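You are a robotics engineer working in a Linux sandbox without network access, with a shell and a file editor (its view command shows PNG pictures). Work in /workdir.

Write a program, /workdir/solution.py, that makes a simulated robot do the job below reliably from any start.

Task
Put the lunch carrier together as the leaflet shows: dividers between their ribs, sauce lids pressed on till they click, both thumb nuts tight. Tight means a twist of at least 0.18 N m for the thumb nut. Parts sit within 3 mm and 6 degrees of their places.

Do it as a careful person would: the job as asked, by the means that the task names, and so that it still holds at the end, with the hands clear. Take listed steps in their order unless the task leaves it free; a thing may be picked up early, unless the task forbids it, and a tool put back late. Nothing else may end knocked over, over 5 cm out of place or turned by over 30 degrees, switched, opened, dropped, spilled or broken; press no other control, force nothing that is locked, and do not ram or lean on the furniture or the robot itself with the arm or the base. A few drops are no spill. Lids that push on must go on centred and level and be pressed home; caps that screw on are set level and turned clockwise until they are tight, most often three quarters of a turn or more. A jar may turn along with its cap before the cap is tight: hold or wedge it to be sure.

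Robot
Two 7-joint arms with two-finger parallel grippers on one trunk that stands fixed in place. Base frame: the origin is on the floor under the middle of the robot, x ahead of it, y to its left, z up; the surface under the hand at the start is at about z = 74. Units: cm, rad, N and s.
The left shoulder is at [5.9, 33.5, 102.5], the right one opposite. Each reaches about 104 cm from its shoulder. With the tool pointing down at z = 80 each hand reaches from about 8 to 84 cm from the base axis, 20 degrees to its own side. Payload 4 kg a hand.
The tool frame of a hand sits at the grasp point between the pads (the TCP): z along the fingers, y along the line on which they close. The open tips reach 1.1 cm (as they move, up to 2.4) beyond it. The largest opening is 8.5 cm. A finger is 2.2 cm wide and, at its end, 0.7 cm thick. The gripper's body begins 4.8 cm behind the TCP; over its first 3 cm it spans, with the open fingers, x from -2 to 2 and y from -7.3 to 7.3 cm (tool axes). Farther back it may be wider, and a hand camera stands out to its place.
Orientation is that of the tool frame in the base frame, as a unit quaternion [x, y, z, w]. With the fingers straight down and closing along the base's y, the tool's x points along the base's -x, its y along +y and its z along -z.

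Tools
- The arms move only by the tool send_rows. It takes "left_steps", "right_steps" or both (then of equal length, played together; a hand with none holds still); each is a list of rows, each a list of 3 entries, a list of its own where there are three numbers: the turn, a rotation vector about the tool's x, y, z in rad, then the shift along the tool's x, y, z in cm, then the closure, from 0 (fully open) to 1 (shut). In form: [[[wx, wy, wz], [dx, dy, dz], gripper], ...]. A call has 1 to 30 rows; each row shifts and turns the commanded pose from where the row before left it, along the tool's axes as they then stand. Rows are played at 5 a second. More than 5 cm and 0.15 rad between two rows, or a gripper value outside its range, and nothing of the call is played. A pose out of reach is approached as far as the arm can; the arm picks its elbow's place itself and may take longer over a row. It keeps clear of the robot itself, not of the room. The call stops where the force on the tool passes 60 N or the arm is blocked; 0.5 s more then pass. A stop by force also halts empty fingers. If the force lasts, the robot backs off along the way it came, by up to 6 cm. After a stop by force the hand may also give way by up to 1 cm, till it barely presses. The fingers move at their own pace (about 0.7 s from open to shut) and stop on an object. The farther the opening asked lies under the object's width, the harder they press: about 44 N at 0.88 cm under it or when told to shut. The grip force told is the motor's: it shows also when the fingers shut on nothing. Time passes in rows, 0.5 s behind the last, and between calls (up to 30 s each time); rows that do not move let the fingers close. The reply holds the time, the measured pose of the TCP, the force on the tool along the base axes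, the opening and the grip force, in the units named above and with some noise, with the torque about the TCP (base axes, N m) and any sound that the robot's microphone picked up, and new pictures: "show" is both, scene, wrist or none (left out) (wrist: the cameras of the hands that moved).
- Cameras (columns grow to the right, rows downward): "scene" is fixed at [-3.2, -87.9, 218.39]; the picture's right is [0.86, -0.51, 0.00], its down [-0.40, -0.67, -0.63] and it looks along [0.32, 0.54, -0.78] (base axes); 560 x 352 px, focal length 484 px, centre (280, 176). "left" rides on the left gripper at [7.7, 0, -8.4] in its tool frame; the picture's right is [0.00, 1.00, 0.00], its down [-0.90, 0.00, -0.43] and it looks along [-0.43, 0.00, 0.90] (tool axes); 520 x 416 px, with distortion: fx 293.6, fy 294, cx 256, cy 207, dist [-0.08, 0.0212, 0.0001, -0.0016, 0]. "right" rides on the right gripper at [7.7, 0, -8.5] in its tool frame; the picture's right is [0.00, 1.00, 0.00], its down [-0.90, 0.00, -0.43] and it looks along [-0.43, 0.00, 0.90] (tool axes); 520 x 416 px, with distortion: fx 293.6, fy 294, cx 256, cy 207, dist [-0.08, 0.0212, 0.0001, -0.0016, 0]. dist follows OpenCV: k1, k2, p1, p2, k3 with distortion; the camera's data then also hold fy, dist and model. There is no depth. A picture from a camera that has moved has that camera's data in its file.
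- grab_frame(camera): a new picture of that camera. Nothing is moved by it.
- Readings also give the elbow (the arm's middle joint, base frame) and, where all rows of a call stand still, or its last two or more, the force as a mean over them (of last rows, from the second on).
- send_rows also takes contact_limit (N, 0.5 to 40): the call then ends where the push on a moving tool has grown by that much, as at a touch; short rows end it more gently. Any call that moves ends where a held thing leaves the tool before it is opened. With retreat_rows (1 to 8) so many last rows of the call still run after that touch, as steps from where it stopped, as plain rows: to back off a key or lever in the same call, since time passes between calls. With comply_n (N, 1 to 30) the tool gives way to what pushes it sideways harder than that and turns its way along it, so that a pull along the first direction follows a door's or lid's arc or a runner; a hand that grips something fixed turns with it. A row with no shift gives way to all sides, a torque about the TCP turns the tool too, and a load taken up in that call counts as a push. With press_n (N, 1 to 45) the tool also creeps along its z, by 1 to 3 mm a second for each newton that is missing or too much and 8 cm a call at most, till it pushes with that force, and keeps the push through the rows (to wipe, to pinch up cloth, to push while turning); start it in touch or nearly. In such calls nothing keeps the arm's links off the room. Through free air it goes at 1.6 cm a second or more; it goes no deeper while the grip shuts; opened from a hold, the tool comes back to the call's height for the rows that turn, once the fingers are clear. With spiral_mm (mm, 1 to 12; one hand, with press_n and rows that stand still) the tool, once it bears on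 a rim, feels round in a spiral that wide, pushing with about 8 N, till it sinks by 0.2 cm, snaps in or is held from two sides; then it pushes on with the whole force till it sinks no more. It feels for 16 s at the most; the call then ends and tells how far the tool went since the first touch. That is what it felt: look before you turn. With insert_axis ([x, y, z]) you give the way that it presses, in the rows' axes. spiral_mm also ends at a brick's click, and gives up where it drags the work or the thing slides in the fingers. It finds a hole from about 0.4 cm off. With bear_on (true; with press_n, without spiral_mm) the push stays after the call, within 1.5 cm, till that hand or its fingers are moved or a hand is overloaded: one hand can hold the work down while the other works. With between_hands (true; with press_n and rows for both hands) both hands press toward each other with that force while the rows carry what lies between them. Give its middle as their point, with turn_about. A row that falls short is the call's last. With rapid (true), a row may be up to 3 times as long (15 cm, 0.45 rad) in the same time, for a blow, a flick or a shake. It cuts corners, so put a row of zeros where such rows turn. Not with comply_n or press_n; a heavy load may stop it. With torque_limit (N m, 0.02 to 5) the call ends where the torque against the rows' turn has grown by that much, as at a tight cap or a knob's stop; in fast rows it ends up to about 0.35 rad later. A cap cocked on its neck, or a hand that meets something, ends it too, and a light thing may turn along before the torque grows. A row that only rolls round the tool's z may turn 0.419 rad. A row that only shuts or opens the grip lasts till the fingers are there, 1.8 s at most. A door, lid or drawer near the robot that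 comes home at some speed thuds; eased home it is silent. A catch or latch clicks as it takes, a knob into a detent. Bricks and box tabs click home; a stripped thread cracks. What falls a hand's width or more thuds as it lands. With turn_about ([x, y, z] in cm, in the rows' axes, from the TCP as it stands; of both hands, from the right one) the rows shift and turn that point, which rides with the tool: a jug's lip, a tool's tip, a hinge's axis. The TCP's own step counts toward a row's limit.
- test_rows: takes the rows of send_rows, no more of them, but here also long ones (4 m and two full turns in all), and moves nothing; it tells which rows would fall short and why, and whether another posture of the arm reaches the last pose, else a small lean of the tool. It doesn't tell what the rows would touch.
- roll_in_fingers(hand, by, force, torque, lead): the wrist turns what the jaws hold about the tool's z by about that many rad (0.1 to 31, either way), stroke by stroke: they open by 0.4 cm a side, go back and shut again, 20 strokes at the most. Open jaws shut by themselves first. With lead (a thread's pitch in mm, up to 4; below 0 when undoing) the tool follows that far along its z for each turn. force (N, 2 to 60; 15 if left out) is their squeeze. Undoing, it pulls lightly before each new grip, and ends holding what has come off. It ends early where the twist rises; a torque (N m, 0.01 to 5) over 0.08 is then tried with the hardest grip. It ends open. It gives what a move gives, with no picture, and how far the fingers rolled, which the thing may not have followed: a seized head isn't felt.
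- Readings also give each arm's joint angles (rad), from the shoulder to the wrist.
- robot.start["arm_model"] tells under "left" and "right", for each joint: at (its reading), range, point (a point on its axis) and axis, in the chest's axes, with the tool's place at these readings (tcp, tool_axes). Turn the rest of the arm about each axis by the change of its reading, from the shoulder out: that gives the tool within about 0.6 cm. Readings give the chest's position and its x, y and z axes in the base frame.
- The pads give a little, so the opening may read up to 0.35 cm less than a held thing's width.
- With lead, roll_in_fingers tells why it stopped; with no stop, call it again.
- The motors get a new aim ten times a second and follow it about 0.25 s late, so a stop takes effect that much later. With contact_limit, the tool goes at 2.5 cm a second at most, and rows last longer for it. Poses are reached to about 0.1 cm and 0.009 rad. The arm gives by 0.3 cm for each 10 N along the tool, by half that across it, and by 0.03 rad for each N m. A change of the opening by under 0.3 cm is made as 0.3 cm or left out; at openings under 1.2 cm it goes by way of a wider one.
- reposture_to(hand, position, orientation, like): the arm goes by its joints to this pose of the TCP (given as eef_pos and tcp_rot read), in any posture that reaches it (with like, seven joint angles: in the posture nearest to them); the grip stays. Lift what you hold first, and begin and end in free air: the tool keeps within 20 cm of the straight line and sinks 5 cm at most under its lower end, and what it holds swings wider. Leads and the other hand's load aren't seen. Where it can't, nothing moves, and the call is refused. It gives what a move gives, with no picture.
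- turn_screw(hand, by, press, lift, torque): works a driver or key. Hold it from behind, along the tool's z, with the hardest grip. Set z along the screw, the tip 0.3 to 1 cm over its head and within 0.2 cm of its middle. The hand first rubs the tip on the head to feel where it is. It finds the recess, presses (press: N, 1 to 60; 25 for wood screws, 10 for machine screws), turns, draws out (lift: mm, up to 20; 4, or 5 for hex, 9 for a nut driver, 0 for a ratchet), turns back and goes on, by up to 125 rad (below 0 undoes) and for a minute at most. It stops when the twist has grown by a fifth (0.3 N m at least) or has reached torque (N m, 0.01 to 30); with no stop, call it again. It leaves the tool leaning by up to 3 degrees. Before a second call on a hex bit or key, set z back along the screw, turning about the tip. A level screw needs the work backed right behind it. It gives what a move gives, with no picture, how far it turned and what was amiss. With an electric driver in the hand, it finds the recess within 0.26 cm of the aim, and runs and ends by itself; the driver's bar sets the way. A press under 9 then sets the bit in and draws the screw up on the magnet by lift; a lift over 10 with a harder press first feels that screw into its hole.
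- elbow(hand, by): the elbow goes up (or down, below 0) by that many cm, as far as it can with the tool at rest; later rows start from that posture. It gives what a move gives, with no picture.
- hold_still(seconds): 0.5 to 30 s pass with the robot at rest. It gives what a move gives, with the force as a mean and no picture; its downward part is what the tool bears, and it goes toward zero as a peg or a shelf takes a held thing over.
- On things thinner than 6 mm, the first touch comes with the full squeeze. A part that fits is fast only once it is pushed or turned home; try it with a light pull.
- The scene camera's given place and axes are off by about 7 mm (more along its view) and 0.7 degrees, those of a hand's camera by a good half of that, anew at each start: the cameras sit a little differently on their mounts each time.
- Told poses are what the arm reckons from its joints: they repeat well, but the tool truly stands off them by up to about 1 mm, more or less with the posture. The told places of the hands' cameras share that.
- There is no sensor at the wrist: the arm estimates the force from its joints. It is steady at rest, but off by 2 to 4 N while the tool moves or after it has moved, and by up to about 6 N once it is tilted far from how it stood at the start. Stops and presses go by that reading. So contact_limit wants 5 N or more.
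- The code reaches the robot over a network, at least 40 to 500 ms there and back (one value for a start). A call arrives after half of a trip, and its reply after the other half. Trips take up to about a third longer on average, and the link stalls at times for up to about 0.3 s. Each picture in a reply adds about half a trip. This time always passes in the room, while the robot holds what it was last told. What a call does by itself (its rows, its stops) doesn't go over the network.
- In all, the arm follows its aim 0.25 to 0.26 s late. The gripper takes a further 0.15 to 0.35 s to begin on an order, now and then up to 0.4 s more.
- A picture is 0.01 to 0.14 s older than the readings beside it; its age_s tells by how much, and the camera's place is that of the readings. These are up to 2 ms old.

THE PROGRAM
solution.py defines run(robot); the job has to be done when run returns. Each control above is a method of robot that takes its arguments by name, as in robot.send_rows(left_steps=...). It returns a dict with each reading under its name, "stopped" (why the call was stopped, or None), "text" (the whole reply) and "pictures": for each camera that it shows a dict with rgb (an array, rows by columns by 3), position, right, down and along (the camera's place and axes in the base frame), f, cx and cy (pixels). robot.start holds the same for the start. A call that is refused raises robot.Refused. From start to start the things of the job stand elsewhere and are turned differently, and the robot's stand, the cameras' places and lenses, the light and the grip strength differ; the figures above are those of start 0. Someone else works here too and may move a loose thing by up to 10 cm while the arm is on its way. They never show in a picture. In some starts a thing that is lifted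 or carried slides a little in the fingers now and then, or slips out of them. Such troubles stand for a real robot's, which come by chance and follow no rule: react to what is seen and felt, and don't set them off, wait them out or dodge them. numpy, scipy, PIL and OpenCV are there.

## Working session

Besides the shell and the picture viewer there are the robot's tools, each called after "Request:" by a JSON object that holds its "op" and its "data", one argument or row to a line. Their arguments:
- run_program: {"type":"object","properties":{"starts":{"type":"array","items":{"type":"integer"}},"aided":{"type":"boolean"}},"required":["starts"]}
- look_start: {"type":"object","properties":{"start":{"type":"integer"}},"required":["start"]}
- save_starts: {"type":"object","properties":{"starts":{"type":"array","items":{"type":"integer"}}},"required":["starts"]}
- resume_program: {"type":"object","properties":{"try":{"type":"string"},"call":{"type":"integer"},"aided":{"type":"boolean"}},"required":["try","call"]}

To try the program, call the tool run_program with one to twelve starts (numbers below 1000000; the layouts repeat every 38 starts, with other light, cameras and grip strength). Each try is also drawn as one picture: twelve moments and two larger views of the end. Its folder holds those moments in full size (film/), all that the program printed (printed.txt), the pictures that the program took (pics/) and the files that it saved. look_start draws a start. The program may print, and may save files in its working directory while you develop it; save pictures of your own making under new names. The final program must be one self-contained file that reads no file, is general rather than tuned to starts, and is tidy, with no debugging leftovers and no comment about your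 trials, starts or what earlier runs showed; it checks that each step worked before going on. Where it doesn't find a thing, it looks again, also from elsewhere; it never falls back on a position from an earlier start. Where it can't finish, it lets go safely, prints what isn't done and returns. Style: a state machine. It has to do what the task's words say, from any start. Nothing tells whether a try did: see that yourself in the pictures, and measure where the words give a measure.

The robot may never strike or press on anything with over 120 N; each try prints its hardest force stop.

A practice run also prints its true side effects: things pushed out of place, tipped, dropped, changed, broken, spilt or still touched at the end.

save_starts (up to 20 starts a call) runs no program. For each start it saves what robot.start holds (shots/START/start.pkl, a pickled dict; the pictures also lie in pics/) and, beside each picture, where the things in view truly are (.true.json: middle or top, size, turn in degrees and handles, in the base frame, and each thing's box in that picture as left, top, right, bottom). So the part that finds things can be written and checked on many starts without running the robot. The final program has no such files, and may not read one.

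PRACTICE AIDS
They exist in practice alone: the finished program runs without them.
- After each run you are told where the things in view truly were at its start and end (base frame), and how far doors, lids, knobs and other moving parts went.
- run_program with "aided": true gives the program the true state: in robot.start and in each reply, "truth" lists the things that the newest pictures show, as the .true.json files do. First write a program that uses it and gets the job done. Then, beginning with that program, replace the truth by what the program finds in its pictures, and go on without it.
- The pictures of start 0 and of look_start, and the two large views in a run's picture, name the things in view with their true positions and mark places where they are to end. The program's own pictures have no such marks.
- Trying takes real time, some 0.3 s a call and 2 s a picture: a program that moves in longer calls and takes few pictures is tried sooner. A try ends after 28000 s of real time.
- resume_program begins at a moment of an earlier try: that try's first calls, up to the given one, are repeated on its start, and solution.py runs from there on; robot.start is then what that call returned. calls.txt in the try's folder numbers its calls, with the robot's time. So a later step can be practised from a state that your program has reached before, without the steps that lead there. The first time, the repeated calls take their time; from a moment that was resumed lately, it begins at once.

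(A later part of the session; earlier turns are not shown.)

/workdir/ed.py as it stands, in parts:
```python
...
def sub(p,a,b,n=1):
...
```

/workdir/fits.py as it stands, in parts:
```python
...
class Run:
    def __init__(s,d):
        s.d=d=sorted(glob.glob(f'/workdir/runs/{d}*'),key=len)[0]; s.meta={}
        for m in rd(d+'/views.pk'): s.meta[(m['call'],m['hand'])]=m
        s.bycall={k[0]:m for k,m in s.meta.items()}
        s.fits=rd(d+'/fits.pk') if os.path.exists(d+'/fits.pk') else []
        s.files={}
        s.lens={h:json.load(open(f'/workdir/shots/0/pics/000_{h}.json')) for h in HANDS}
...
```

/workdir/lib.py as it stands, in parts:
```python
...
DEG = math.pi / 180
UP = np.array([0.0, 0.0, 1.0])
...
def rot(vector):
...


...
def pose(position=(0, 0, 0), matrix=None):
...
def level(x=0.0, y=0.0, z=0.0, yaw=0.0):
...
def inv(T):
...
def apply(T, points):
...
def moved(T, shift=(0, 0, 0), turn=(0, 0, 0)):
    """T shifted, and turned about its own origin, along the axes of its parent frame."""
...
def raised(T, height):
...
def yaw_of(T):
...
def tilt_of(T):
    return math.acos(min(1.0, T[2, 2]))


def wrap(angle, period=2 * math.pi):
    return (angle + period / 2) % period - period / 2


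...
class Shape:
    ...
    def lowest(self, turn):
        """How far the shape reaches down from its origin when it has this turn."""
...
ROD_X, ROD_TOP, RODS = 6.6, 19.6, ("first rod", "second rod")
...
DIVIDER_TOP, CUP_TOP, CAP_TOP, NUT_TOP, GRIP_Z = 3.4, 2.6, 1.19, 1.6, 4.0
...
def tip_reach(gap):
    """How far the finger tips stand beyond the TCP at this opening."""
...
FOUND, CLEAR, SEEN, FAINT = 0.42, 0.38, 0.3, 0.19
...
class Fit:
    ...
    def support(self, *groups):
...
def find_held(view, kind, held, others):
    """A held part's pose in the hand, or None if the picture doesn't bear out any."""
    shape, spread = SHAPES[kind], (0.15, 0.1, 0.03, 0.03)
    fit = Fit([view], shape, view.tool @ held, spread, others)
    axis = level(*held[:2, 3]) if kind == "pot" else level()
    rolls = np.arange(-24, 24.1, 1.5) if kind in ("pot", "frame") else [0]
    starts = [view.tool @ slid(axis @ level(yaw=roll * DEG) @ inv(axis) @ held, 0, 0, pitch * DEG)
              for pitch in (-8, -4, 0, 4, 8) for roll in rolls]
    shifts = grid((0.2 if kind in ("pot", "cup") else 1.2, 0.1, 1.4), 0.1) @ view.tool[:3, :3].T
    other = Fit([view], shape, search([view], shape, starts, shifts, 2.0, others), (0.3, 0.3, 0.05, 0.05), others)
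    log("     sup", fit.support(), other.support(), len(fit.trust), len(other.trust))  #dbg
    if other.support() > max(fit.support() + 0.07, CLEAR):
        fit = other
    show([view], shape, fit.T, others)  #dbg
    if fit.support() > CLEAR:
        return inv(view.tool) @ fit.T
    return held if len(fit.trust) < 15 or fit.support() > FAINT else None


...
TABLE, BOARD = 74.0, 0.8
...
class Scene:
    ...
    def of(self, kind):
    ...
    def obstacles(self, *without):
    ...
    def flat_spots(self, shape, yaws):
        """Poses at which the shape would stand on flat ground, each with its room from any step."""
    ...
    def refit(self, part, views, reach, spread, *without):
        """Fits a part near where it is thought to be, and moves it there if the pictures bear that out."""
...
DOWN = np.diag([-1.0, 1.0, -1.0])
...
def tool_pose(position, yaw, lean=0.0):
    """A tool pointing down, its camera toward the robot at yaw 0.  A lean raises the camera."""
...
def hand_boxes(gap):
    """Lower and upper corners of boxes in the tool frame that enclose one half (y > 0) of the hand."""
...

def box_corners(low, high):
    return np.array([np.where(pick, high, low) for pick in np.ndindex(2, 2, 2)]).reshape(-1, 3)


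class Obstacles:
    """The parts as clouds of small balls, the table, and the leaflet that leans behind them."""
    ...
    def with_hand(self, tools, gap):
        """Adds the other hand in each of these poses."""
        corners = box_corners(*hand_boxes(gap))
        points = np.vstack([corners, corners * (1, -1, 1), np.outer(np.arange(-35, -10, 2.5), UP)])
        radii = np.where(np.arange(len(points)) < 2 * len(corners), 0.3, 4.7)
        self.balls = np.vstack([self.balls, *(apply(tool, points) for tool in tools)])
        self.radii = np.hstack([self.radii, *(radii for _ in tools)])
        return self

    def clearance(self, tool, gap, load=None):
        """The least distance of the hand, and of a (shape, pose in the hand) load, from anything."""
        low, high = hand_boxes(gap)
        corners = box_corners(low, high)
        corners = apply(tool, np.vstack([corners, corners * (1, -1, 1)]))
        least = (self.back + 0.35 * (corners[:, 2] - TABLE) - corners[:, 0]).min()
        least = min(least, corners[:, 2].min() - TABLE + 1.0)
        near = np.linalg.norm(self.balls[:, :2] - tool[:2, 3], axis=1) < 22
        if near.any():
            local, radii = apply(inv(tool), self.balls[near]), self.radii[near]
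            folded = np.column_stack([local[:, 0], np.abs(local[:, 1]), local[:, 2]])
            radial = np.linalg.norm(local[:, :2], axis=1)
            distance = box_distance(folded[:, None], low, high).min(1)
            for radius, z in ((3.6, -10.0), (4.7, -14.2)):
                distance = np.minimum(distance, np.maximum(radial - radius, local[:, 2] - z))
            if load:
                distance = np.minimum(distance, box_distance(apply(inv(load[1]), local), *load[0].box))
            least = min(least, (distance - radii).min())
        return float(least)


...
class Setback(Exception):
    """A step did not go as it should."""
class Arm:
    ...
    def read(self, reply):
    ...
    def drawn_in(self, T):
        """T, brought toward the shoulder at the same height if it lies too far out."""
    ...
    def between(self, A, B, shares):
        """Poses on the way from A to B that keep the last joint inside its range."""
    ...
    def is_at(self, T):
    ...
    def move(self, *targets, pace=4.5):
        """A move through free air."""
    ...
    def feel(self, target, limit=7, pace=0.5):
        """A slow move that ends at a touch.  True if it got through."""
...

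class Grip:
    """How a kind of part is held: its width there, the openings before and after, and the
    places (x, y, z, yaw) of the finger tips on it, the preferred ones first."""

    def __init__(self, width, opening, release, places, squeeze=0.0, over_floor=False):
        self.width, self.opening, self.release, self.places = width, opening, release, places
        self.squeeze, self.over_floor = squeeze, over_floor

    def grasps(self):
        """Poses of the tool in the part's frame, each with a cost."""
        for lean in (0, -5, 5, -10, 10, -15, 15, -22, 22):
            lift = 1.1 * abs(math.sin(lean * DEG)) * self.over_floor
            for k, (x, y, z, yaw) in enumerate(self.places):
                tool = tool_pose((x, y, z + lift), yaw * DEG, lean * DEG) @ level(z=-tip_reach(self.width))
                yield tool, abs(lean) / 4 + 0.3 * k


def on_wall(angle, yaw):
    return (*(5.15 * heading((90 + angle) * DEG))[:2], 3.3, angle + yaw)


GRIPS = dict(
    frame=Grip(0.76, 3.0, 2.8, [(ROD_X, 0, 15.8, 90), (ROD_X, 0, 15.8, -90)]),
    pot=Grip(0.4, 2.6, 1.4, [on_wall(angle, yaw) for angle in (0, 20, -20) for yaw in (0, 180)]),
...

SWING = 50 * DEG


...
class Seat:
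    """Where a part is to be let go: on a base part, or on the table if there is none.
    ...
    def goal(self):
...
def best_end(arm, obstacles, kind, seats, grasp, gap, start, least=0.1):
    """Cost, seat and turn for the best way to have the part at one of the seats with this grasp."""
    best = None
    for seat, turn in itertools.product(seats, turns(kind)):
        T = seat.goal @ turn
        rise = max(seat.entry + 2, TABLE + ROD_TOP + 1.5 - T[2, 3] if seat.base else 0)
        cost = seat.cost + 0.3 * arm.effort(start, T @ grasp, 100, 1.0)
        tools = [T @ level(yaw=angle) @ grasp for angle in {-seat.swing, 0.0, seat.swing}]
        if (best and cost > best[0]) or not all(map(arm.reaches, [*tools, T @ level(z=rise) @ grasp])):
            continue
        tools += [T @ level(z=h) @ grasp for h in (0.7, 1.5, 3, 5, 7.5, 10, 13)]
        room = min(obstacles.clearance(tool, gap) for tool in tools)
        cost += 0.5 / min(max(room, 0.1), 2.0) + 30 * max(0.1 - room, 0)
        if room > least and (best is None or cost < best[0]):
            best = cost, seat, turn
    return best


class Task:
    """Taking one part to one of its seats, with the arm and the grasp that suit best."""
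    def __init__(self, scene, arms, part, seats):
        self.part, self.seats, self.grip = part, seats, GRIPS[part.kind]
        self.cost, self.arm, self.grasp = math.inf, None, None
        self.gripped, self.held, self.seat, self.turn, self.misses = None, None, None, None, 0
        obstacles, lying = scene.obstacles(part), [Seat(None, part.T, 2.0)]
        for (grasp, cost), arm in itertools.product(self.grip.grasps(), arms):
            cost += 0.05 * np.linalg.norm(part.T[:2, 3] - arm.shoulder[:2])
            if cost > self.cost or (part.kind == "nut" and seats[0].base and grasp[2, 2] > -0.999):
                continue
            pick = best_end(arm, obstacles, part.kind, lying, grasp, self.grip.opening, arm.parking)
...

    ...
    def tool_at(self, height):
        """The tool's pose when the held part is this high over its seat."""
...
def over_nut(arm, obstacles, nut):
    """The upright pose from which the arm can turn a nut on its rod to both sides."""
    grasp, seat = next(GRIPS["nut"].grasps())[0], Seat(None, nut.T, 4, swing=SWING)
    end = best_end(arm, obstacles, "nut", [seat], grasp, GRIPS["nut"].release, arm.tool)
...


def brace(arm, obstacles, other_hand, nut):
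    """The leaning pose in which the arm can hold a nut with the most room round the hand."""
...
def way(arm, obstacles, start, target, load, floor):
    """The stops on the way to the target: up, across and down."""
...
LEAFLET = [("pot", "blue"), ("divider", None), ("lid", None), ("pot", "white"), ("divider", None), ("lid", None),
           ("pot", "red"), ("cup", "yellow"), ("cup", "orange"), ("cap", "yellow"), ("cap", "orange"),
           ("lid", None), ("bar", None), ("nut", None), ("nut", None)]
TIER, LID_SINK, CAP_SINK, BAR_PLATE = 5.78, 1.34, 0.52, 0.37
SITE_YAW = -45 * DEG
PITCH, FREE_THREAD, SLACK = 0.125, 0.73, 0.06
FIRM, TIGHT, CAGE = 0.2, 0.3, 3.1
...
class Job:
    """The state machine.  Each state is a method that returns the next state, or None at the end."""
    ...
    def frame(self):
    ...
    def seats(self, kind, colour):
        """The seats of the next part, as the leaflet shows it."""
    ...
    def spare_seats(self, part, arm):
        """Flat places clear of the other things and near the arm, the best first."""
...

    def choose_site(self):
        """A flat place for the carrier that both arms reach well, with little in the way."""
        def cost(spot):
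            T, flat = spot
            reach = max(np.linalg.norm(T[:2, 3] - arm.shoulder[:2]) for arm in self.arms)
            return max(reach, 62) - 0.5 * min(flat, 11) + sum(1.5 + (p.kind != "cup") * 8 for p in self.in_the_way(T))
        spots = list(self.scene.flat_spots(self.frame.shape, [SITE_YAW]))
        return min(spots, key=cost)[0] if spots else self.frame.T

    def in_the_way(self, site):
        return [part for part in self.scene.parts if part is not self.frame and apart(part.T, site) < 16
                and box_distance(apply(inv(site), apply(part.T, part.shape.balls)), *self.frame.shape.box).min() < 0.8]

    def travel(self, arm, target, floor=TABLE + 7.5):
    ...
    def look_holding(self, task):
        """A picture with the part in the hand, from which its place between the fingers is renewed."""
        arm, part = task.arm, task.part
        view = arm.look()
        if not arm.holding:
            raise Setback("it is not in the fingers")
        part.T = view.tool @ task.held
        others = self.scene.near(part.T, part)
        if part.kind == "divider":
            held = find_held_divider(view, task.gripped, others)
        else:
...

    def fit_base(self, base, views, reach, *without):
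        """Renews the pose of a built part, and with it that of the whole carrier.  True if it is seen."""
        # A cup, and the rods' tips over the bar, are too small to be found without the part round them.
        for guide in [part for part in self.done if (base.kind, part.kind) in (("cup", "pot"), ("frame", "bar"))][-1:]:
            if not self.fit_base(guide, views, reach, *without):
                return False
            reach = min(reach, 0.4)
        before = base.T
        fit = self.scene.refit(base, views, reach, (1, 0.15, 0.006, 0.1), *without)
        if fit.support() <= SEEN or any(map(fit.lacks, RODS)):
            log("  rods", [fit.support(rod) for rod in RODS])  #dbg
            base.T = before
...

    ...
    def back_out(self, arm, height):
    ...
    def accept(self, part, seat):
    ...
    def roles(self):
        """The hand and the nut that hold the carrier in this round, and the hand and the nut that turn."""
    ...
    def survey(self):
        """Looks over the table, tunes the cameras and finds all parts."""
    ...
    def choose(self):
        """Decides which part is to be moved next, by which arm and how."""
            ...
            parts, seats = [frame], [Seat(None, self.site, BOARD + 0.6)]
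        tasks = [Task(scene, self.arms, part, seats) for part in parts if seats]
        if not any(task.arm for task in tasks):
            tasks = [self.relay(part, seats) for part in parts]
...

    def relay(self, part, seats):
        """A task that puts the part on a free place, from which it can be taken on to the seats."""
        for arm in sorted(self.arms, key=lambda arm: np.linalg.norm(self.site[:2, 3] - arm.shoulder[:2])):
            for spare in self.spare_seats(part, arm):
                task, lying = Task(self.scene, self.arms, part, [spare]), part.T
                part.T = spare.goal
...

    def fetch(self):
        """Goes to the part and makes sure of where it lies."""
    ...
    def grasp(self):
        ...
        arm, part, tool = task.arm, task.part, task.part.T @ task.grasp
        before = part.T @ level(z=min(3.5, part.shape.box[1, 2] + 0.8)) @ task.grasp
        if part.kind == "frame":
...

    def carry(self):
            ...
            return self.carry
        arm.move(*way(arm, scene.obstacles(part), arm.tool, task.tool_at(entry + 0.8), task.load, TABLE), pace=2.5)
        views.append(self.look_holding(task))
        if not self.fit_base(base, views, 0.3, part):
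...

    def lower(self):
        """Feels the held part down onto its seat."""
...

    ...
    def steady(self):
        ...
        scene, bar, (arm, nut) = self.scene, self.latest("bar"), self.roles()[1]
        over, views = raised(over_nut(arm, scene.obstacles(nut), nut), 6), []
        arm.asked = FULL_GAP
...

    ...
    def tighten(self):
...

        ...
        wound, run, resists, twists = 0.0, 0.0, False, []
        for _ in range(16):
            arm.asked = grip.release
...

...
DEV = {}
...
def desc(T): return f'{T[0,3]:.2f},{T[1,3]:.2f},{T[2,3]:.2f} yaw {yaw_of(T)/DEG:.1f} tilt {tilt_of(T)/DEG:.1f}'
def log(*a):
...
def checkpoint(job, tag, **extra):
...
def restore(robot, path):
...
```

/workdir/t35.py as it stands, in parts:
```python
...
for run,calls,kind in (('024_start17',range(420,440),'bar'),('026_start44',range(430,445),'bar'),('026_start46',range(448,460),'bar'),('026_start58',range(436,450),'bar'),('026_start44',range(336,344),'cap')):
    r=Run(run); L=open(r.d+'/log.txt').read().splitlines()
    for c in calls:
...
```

```bash
cd /workdir; python - <<'E'
from ed import *
A='/workdir/src/a_base.py'
sub(D,"other.support() > max(fit.support() + 0.07, CLEAR)","other.support() > max(fit.support() + 0.17, CLEAR)")
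sub(A,'''def wrap(angle''','''def tipped(T):
    return tilt_of(T) > 50 * DEG


def lifted(T, height):
    """T, moved along its own axis if it stands, and straight up if it lies on its side."""
    return raised(T, height) if tipped(T) else T @ level(z=height)


def wrap(angle''')
sub(A,"math.acos(min(1.0, T[2, 2]))","math.acos(np.clip(T[2, 2], -1, 1))")
# table clearance
sub(F,'''        corners = box_corners(low, high)
        corners = apply(tool, np.vstack([corners, corners * (1, -1, 1)]))
        least = (self.back + 0.35 * (corners[:, 2] - TABLE) - corners[:, 0]).min()
        least = min(least, corners[:, 2].min() - TABLE + 1.0)
''','''        x, _, z = apply(tool, box_corners(low, high)).T
        over_table = z.min(1) - TABLE - np.where(np.arange(len(z)) < 2, -1.0, BOARD)
        least = min((self.back + 0.35 * (z - TABLE) - x).min(), over_table.min())
''')
sub(F,'''def box_corners(low, high):
    return np.array([np.where(pick, high, low) for pick in np.ndindex(2, 2, 2)]).reshape(-1, 3)
''','''def box_corners(low, high):
    """The corners of the hand's boxes on both of its sides, as an array of corners by boxes."""
    corners = np.array([np.where(pick, high, low) for pick in np.ndindex(2, 2, 2)])
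    return np.vstack([corners, corners * (1, -1, 1)])
''')
sub(F,'''        corners = box_corners(*hand_boxes(gap))
        points = np.vstack([corners, corners * (1, -1, 1), np.outer(np.arange(-35, -10, 2.5), UP)])
        radii = np.where(np.arange(len(points)) < 2 * len(corners), 0.3, 4.7)
''','''        corners = box_corners(*hand_boxes(gap)).reshape(-1, 3)
        points = np.vstack([corners, np.outer(np.arange(-35, -10, 2.5), UP)])
        radii = np.where(np.arange(len(points)) < len(corners), 0.3, 4.7)
''')
between(G,'class Grip:','def on_wall','''class Grip:
    """How a kind of part is held: its width there, the openings before and after, the places
    (x, y, z, yaw) of the finger tips on it and the tool's leans, the preferred ones first.

    The places are given in the frame `basis` of the part, and the tips go `beyond` them.
    """

    def __init__(self, width, opening, release, places, squeeze=0.0, over_floor=False,
                 leans=(0, 5, 10, 15, 22), beyond=0.0, basis=level()):
        self.width, self.opening, self.release, self.places = width, opening, release, places
        self.squeeze, self.over_floor, self.leans, self.beyond, self.basis = squeeze, over_floor, leans, beyond, basis

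    def grasps(self):
        """Poses of the tool in the part's frame, each with a cost."""
        for lean in dict.fromkeys(sign * lean for lean in self.leans for sign in (-1, 1)):
            lift = 1.1 * abs(math.sin(lean * DEG)) * self.over_floor
            for k, (x, y, z, yaw) in enumerate(self.places):
                tips = self.basis @ tool_pose((x, y, z + lift), yaw * DEG, lean * DEG)
                yield tips @ level(z=self.beyond - tip_reach(self.width)), abs(abs(lean) - self.leans[0]) / 4 + 0.3 * k


''')
sub(G,'''SWING = 50 * DEG
''','''# A part on its side is taken with the tool leaning one way and stood up with it leaning the other way.
# A divider that lies flat is taken by its edges and passed to the other hand.
RIGHTING = (48, 56, 38, 65, 30, 74)
SIDE_GRIPS = dict(
    pot=Grip(0.5, 2.6, 1.8, [on_wall(angle, 0) for angle in (0, 20, -20, 40, -40, 60, -60)], leans=RIGHTING),
    cup=Grip(3.96, 6.0, 5.4, [(0, 0, 1.5, 0)], squeeze=3.4, leans=RIGHTING, beyond=0.6),
    bar=Grip(6.18, 8.2, 8.2, [(0, 0, 1.9, 90)], leans=RIGHTING),
    nut=Grip(2.45, 4.4, 3.6, [(0, 0, 1.1, 0)], leans=RIGHTING, beyond=0.25),
    divider=Grip(DIVIDER_TOP, 4.8, 4.8, [(3.2, 0, -0.25, 0)], leans=(0, 6), basis=ON_ITS_FACE))

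SWING = 50 * DEG
''')
sub(G,'''GRIPS = dict(
    frame''','''ON_ITS_FACE = pose(UP * DIVIDER_TOP / 2, rot(X * 90 * DEG))
GRIPS = dict(
    frame''')
sub(G,'''        tools = [T @ level(yaw=angle) @ grasp for angle in {-seat.swing, 0.0, seat.swing}]
        if (best and cost > best[0]) or not all(map(arm.reaches, [*tools, T @ level(z=rise) @ grasp])):
            continue
        tools += [T @ level(z=h) @ grasp for h in (0.7, 1.5, 3, 5, 7.5, 10, 13)]
''','''        tools = [T @ level(yaw=angle) @ grasp for angle in {-seat.swing, 0.0, seat.swing}]
        if tipped(T):
            _, roll, rake = tools[0][2, :3]
            if abs(roll) > 0.45 or rake > -0.3:
                continue
            cost += 10 * abs(roll)
        if (best and cost > best[0]) or not all(map(arm.reaches, [*tools, lifted(T, rise) @ grasp])):
            continue
        tools += [lifted(T, h) @ grasp for h in (0.7, 1.5, 3, 5, 7.5, 10, 13)]
''')
sub(G,'''        self.part, self.seats, self.grip = part, seats, GRIPS[part.kind]
''','''        self.part, self.seats = part, seats
        self.grip = SIDE_GRIPS[part.kind] if tipped(part.T) and part.kind in SIDE_GRIPS else GRIPS[part.kind]
''')
sub(G,"Seat(None, nut.T, 4, swing=SWING)","Seat(None, nut.T, 0.3, swing=SWING)")
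sub(H,"SITE_YAW = -45 * DEG\n","SITE_YAWS = np.array([-45, -60, -75]) * DEG\nMEETING = (48.0, 0.0, 104.0)\n")
sub(H,"PITCH, FREE_THREAD, SLACK = 0.125, 0.73, 0.06","PITCH, FREE_THREAD, SLACK = 0.125, 0.63, 0.06")
between(H,'    def choose_site','    def in_the_way','''    def choose_site(self):
        """A flat place for the carrier with little in the way, where each arm reaches its middle and one rod."""
        def cost(spot):
            T, flat = spot
            shoulders = np.array([arm.shoulder for arm in self.arms])
            middle, rods = (np.linalg.norm((apply(T, np.outer((-x, x), X)) - shoulders)[:, :2], axis=1).max()
                            for x in (0, ROD_X))
            crowd = sum(1.5 + (part.kind != "cup") * 8 for part in self.in_the_way(T))
            return max(middle, 62) + 2 * max(rods, 66.3) - 0.5 * min(flat, 11) - 4 * yaw_of(T) + crowd
        spots = list(self.scene.flat_spots(self.frame.shape, SITE_YAWS))
        return min(spots, key=cost)[0] if spots else self.frame.T

''')
sub(H,'''        if part.kind == "divider":
            held = find''','''        if task.grip is GRIPS["divider"]:
            held = find''')
between(H,'        # A cup, and the rods','        if fit.support() <= SEEN or any','''        # A cup, and the rods' tips over the bar, are too small to be found without the part round them.
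        spread = 1.0
        for guide in [part for part in self.done if (base.kind, part.kind) in (("cup", "pot"), ("frame", "bar"))][-1:]:
            if not self.fit_base(guide, views, reach, *without):
                return False
            reach, spread = (0.15, 0.1) if guide.kind == "bar" else (min(reach, 0.4), 1.0)
        before = base.T
        fit = self.scene.refit(base, views, reach, (spread, 0.15, 0.006, 0.1 * spread), *without)
''')
sub(H,"        tasks = [Task(scene, self.arms, part, seats) for part in parts if seats]\n","        tasks = [Task(scene, self.arms, part, seats) for part in parts if seats and not tipped(part.T)]\n")
sub(H,'''        """A task that puts the part on a free place, from which it can be taken on to the seats."""
''','''        """A task that puts the part on a free place, from which it can be taken on to the seats."""
        if part.kind == "divider" and tipped(part.T):
            return Task(self.scene, self.arms, part, [Seat(None, part.T, 2.0)])
''')
sub(H,"before = part.T @ level(z=min(3.5, part.shape.box[1, 2] + 0.8)) @ task.grasp","before = lifted(part.T, min(3.5, part.shape.box[1, 2] + 0.8)) @ task.grasp")
sub(H,'''        arm, part = task.arm, task.part
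        end = best_end(''','''        arm, part = task.arm, task.part
        if task.grip is SIDE_GRIPS["divider"]:
            return self.hand_over
        end = best_end(''')
sub(H,'''        arm.move(*way(arm, scene.obstacles(part), arm.tool, task.tool_at(entry + 0.8), task.load, TABLE), pace=2.5)
''','''        target = task.tool_at(entry + 0.8)
        near = raised(target, 3.0 * task.seat.loose)
        arm.move(*way(arm, scene.obstacles(part), arm.tool, near, task.load, TABLE), pace=2.5)
        if task.seat.loose and not arm.feel(target, 12, 1.0):
            raise Setback("the hand met a rod")
''')
sub(H,'''    def lower(self):''','''    def hand_over(self):
        """Passes a divider that is held by its edges to the other hand, which takes it by its faces."""
        task, scene, grip = self.task, self.scene, GRIPS["divider"]
        giver, part, grasp = task.arm, task.part, next(grip.grasps())[0]
        taker = next(arm for arm in self.arms if arm is not giver)
        offer = moved(tool_pose(MEETING, math.pi), turn=-X * giver.side * 45 * DEG)
        taker.grip(3.0)
        if not taker.is_at(taker.parking):
            taker.move(taker.tool @ level(z=-7), taker.parking)
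        giver.move(*way(giver, scene.obstacles(part), giver.tool, offer, task.load, TABLE + 4))
        self.look_holding(task)
        upright = max(part.T, part.T @ ON_ITS_FACE @ pose(matrix=rot(X * math.pi)) @ inv(ON_ITS_FACE), key=lambda T: T[2, 2])
        taker.move(upright @ level(z=8) @ grasp, upright @ level(z=3) @ grasp)
        if not taker.feel(upright @ grasp, 10):
            raise Setback("the other hand met something")
        taker.grip(grip.squeeze)
        log("  taken", taker.gap, taker.force, giver.gap)  #dbg
        if not taker.holding:
            raise Setback("the other hand did not close on it")
        part.T, task.grip, task.seats, task.arm = upright, grip, self.seats("divider", None), taker
        task.gripped = task.held = inv(grasp)
        giver.grip(SIDE_GRIPS["divider"].release)
        giver.move(giver.tool @ level(z=-7), giver.parking)
        return self.carry

    def lower(self):''')
sub(H,"over, views = raised(over_nut(arm, scene.obstacles(nut), nut), 6), []","over, views = arm.drawn_in(raised(over_nut(arm, scene.obstacles(nut), nut), 6)), []")
sub(H,"for _ in range(16):","for _ in range(20):")
E
python build.py; grep -n "DIVIDER_TOP *=\|DIVIDER_TOP," src/b_shapes.py | head -3; cat > t36.py <<'E'
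# offline plan-through from the first choose checkpoint
import sys,glob,time
from lib import *
import lib
class R: start=None
for d in sys.argv[1:]:
    d=sorted(glob.glob(f'runs/{d}*'),key=len)[0]
    c=[int(l[1:l.index(']')]) for l in open(d+'/log.txt') if 'STATE choose' in l][0]
    job,_=restore(R(),f'{d}/ck_{c}.pk'); old=job.site; t0=time.time(); job.site=job.choose_site(); t1=time.time()-t0
    out=[]
    if __import__('os').environ.get('FULL') or np.abs(old-job.site).max()>.1:
      try:
        for arm in job.arms: arm.tool=arm.parking
        while len(job.done)<15 and len(out)<24:
            job.choose(); t=job.task
            e=best_end(t.arm,job.scene.obstacles(t.part),t.part.kind,t.seats,t.grasp,t.grip.release,t.arm.parking)
            t.part.T=t.seats[0].goal; 
            out.append(f"{t.part.kind[:3]}{t.arm.name[0].upper()}{t.cost:.0f}"+('' if t.seats[0].base or t.part.kind=='frame' else '*'))
            if t.seats[0].base or t.part.kind=='frame': job.accept(t.part,t.seats[0])
        for job.rounds in (0,1):
            (helper,held),(arm,nut)=job.roles(); sc=job.scene
            turning=over_nut(arm,sc.obstacles(nut),nut)
            sweep = [moved(turning, UP * z, UP * share * SWING) for z in (0, 3, 6) for share in (-1, -0.5, 0, 0.5, 1)]
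            b=brace(helper,sc.obstacles(held),Obstacles([], sc.back).with_hand([arm.tool, *sweep], 3.4),held); out.append('ok')
      except Setback as s: out.append(f'FAIL {s}')
    print(d[5:],desc(old)[:-9],'->',desc(job.site)[:-9],'%.1fs'%t1,*out,flush=True)
E
export OMP_NUM_THREADS=1; (python t36.py $(cd runs; ls -d 026_start*/ | tr -d /) > v/a.txt 2>&1 &) ; python t36.py $(cd runs; ls -d 024_start*/ | tr -d /); sleep 5; cat v/a.txt
```

```text
74:DIVIDER_TOP, CUP_TOP, CAP_TOP, NUT_TOP, GRIP_Z = 3.4, 2.6, 1.19, 1.6, 4.0
024_start12 53.00,7.00,74.00 yaw -45.0 -> 53.00,7.00,74.00 yaw -45.0 0.2s
024_start13 57.00,2.00,74.00 yaw -45.0 -> 57.00,2.00,74.00 yaw -45.0 0.2s
024_start16 52.00,8.00,74.00 yaw -45.0 -> 52.00,8.00,74.00 yaw -45.0 0.2s
024_start17 50.00,11.00,74.00 yaw -45.0 -> 50.00,11.00,74.00 yaw -45.0 0.2s
024_start19 52.00,8.00,74.00 yaw -45.0 -> 52.00,8.00,74.00 yaw -45.0 0.3s
024_start21 53.00,7.00,74.00 yaw -45.0 -> 53.00,7.00,74.00 yaw -45.0 0.2s
024_start23 54.00,2.00,74.00 yaw -45.0 -> 54.00,2.00,74.00 yaw -45.0 0.3s
024_start24 52.00,8.00,74.00 yaw -45.0 -> 52.00,8.00,74.00 yaw -45.0 0.2s
024_start25 58.00,0.00,74.00 yaw -45.0 -> 58.00,0.00,74.00 yaw -45.0 0.2s
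024_start27 54.00,-3.00,74.00 yaw -45.0 -> 54.00,-3.00,74.00 yaw -45.0 0.2s
024_start28 52.00,8.00,74.00 yaw -45.0 -> 52.00,8.00,74.00 yaw -45.0 0.2s
024_start9 54.00,-1.00,74.00 yaw -45.0 -> 54.00,-1.00,74.00 yaw -45.0 0.4s
026_start42 55.00,0.00,74.00 yaw -45.0 -> 55.00,0.00,74.00 yaw -45.0 0.2s
026_start44 49.00,15.00,74.00 yaw -45.0 -> 49.00,15.00,74.00 yaw -45.0 0.2s
026_start46 52.00,8.00,74.00 yaw -45.0 -> 52.00,8.00,74.00 yaw -45.0 0.3s
026_start49 52.00,8.00,74.00 yaw -45.0 -> 52.00,8.00,74.00 yaw -45.0 0.2s
026_start53 52.00,8.00,74.00 yaw -45.0 -> 52.00,8.00,74.00 yaw -45.0 0.2s
026_start56 53.00,7.00,74.00 yaw -45.0 -> 53.00,7.00,74.00 yaw -45.0 0.2s
026_start58 52.00,8.00,74.00 yaw -45.0 -> 52.00,8.00,74.00 yaw -45.0 0.3s
026_start60 54.00,3.00,74.00 yaw -45.0 -> 54.00,3.00,74.00 yaw -45.0 0.3s
026_start64 53.00,7.00,74.00 yaw -45.0 -> 53.00,7.00,74.00 yaw -45.0 0.2s
026_start67 56.00,8.00,74.00 yaw -45.0 -> 56.00,8.00,74.00 yaw -45.0 0.2s
026_start72 55.00,5.00,74.00 yaw -45.0 -> 55.00,5.00,74.00 yaw -45.0 0.3s
```

```bash
cd /workdir; sleep 20; tail -2 v/a.txt; export OMP_NUM_THREADS=1; (FULL=1 python t36.py 026_start44 026_start42 026_start67 026_start46 > v/a.txt 2>&1 &) ; FULL=1 python t36.py 024_start25 024_start27 024_start17 026_start72; sleep 10; cat v/a.txt
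```

```text
026_start72 55.00,5.00,74.00 yaw -45.0 -> 55.00,5.00,74.00 yaw -45.0 0.3s
026_start73 55.00,14.00,74.00 yaw -45.0 -> 54.00,15.00,74.00 yaw -60.0 0.3s fraL4 potL5 divR9 lidL5 potL4 divR7 lidR6 potL5 cupL5 cupL5 capL5 capL5 lidR9 barL4 nutL5 nutR4 ok okTraceback (most recent call last):
  File "/workdir/t36.py", line 15, in <module>
    job.choose(); t=job.task
    ~~~~~~~~~~^^
  File "/workdir/lib.py", line 1701, in choose
    parts, seats = [part for part in parts if part.fallen] or parts, self.seats(kind, colour)
                                              ^^^^^^^^^^^
AttributeError: 'Part' object has no attribute 'fallen'
```

```bash
cd /workdir; sleep 100; cat v/a.txt
```

```text
026_start44 49.00,15.00,74.00 yaw -45.0 -> 49.00,15.00,74.00 yaw -45.0 0.2s cupL3* fraL4 potL5 divR9 lidR4 potL4 divR4 lidR4 potL4 cupL4 cupL5 capL5 capL4 lidR6 barR4 nutR4 nutR4 ok ok
026_start42 55.00,0.00,74.00 yaw -45.0 -> 55.00,0.00,74.00 yaw -45.0 0.2s fraL5 potL5 divR9 lidR4 potL4 divR4 lidR4 potL5 cupL5 cupR6 capL5 capL5 lidR6 barR3 nutR4 nutR4 ok ok
026_start67 56.00,8.00,74.00 yaw -45.0 -> 56.00,8.00,74.00 yaw -45.0 0.3s cupL4* fraL5 potL5 divR9 lidR4 potL4 divR5 lidR7 potL5 cupL5 cupL5 capL5 capL5 lidR9 barR4 nutR4 nutR4 ok ok
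```

```bash
cd /workdir; cat > exp/tip.py <<'E'
import os
def main(robot):
    start = int(os.getcwd().split('start')[-1].split('_')[0].strip('/'))
    kind, yaw = DEV['plan'][start]
    job = Job(robot); job.survey(); scene = job.scene
    def until(state, stop):
        while state and not stop(state):
            log("STATE", state.__name__, job.task and job.task.part); checkpoint(job, state.__name__)
            try: state = state()
            except (Setback, robot.Refused) as s:
                job.setbacks += 1; log("SETBACK", s); print('setback', s)
                state = job.recover if job.setbacks < 5 else None
        return state
    if kind == 'divider':
        until(job.choose, lambda s: s == job.carry and job.task.part.kind == 'divider')
        task = job.task; arm, part = task.arm, task.part
        if yaw is None:
            arm.move(moved(arm.tool, (-2.0, 1.5, 1.0), (0.0, 0.25, 0.2)))
        else:
            seat = job.spare_seats(part, arm)[0]
            T = level(*seat.goal[:3, 3] + UP * 1.5, yaw * DEG) @ pose(matrix=rot(X * 30 * DEG))
            arm.move(*way(arm, scene.obstacles(part), arm.tool, T @ inv(task.held), task.load, TABLE + 4))
        arm.grip(4); arm.grip(0.0)
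        until(job.recover, lambda s: s == job.choose and len(job.done) == 2)
        print('done', len(job.done)); return
    part = min(scene.of(kind), key=lambda p: p.T[0, 3]); home = part.T; found = None
    for arm in sorted(job.arms, key=lambda a: np.linalg.norm(a.shoulder - home[:3, 3])):
        for spare in job.spare_seats(part, arm):
            turn = rot(UP * yaw * DEG) @ rot(X * (96 if kind == 'bar' else 90) * DEG) @ rot(UP * (40 if kind == 'pot' else 0) * DEG)
            part.T = goal = pose(spare.goal[:3, 3] - UP * part.shape.lowest(turn), turn)
            task = Task(scene, job.arms, part, [Seat(None, home, 1.4)])
            if task.arm: found = task; break
        if found: break
    if not found: print('no way to tip'); return
    arm = task.arm
    end = best_end(arm, scene.obstacles(part), kind, task.seats, task.grasp, task.grip.release, arm.tool)
    target = goal @ task.grasp
    part.T, task.grasp, job.task = home, end[2] @ task.grasp, task
    log('TIP', arm.name, desc(goal), desc(task.grasp @ pose(matrix=DOWN)))
    job.fetch(); job.grasp()
    arm.move(*way(arm, scene.obstacles(part), arm.tool, raised(target, 2), task.load, TABLE + 4))
    arm.feel(raised(target, -0.5), 6); held = task.held
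    part.T = arm.tool @ held
    arm.grip(task.grip.release); job.back_out(arm, 6)
    task.held = None; part.fallen = True
    LEAFLET[:] = [(kind, part.colour)]; job.frame.built = True
    spare = Seat(None, home, 1.4)
    job.seats = lambda *a: [spare]
    job.fit_base = lambda *a: True
    until(job.search, lambda s: s == job.choose and not tipped(part.T) and job.task is not task)
    print('end', desc(part.T))
E
python - <<'E'
s=open('/workdir/exp/tip.py').read()
s=s.replace("    job.seats = lambda *a: [spare]\n    job.fit_base = lambda *a: True\n","    Job.seats = lambda *a: [spare]\n    Job.fit_base = lambda *a: True\n")
open('/workdir/exp/tip.py','w').write(s)
E
cat build.py; ls -d runs/026_start42*
```

```text
"""build.py            -> lib.py (with #dbg lines, plus harness)
   build.py dev [k=v]  -> also solution.py = dev build
   build.py final      -> solution.py without #dbg lines and harness"""
import glob,sys,re
src=''.join(open(f).read() for f in sorted(glob.glob('/workdir/src/*.py')))
dev=src+open('/workdir/harness.py').read()
open('/workdir/lib.py','w').write(dev)
if 'dev' in sys.argv:
    extra=''.join(f'\nDEV[{a.split("=")[0]!r}]={a.split("=",1)[1]!r}' for a in sys.argv if '=' in a)
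    open('/workdir/solution.py','w').write(dev+extra+'\n')
if 'final' in sys.argv:
    open('/workdir/solution.py','w').write(''.join(l for l in src.splitlines(True) if not l.rstrip().endswith('#dbg')))
runs/026_start42
```

```bash
cd /workdir; python - <<'E'
s=open('/workdir/exp/tip.py').read()
s=s.replace("DEV['plan'][start]","{114:('bar',0),115:('bar',90),116:('bar',-90),117:('cup',45),118:('cup',200),119:('nut',0),120:('nut',100),121:('pot',-90),122:('divider',None),123:('divider',0),124:('divider',70),125:('divider',None)}[start]")
open('/workdir/exp/tip.py','w').write(s)
E
python build.py dev script=tip; python -c "import ast;ast.parse(open('solution.py').read())"
```

```text
(no output)
```

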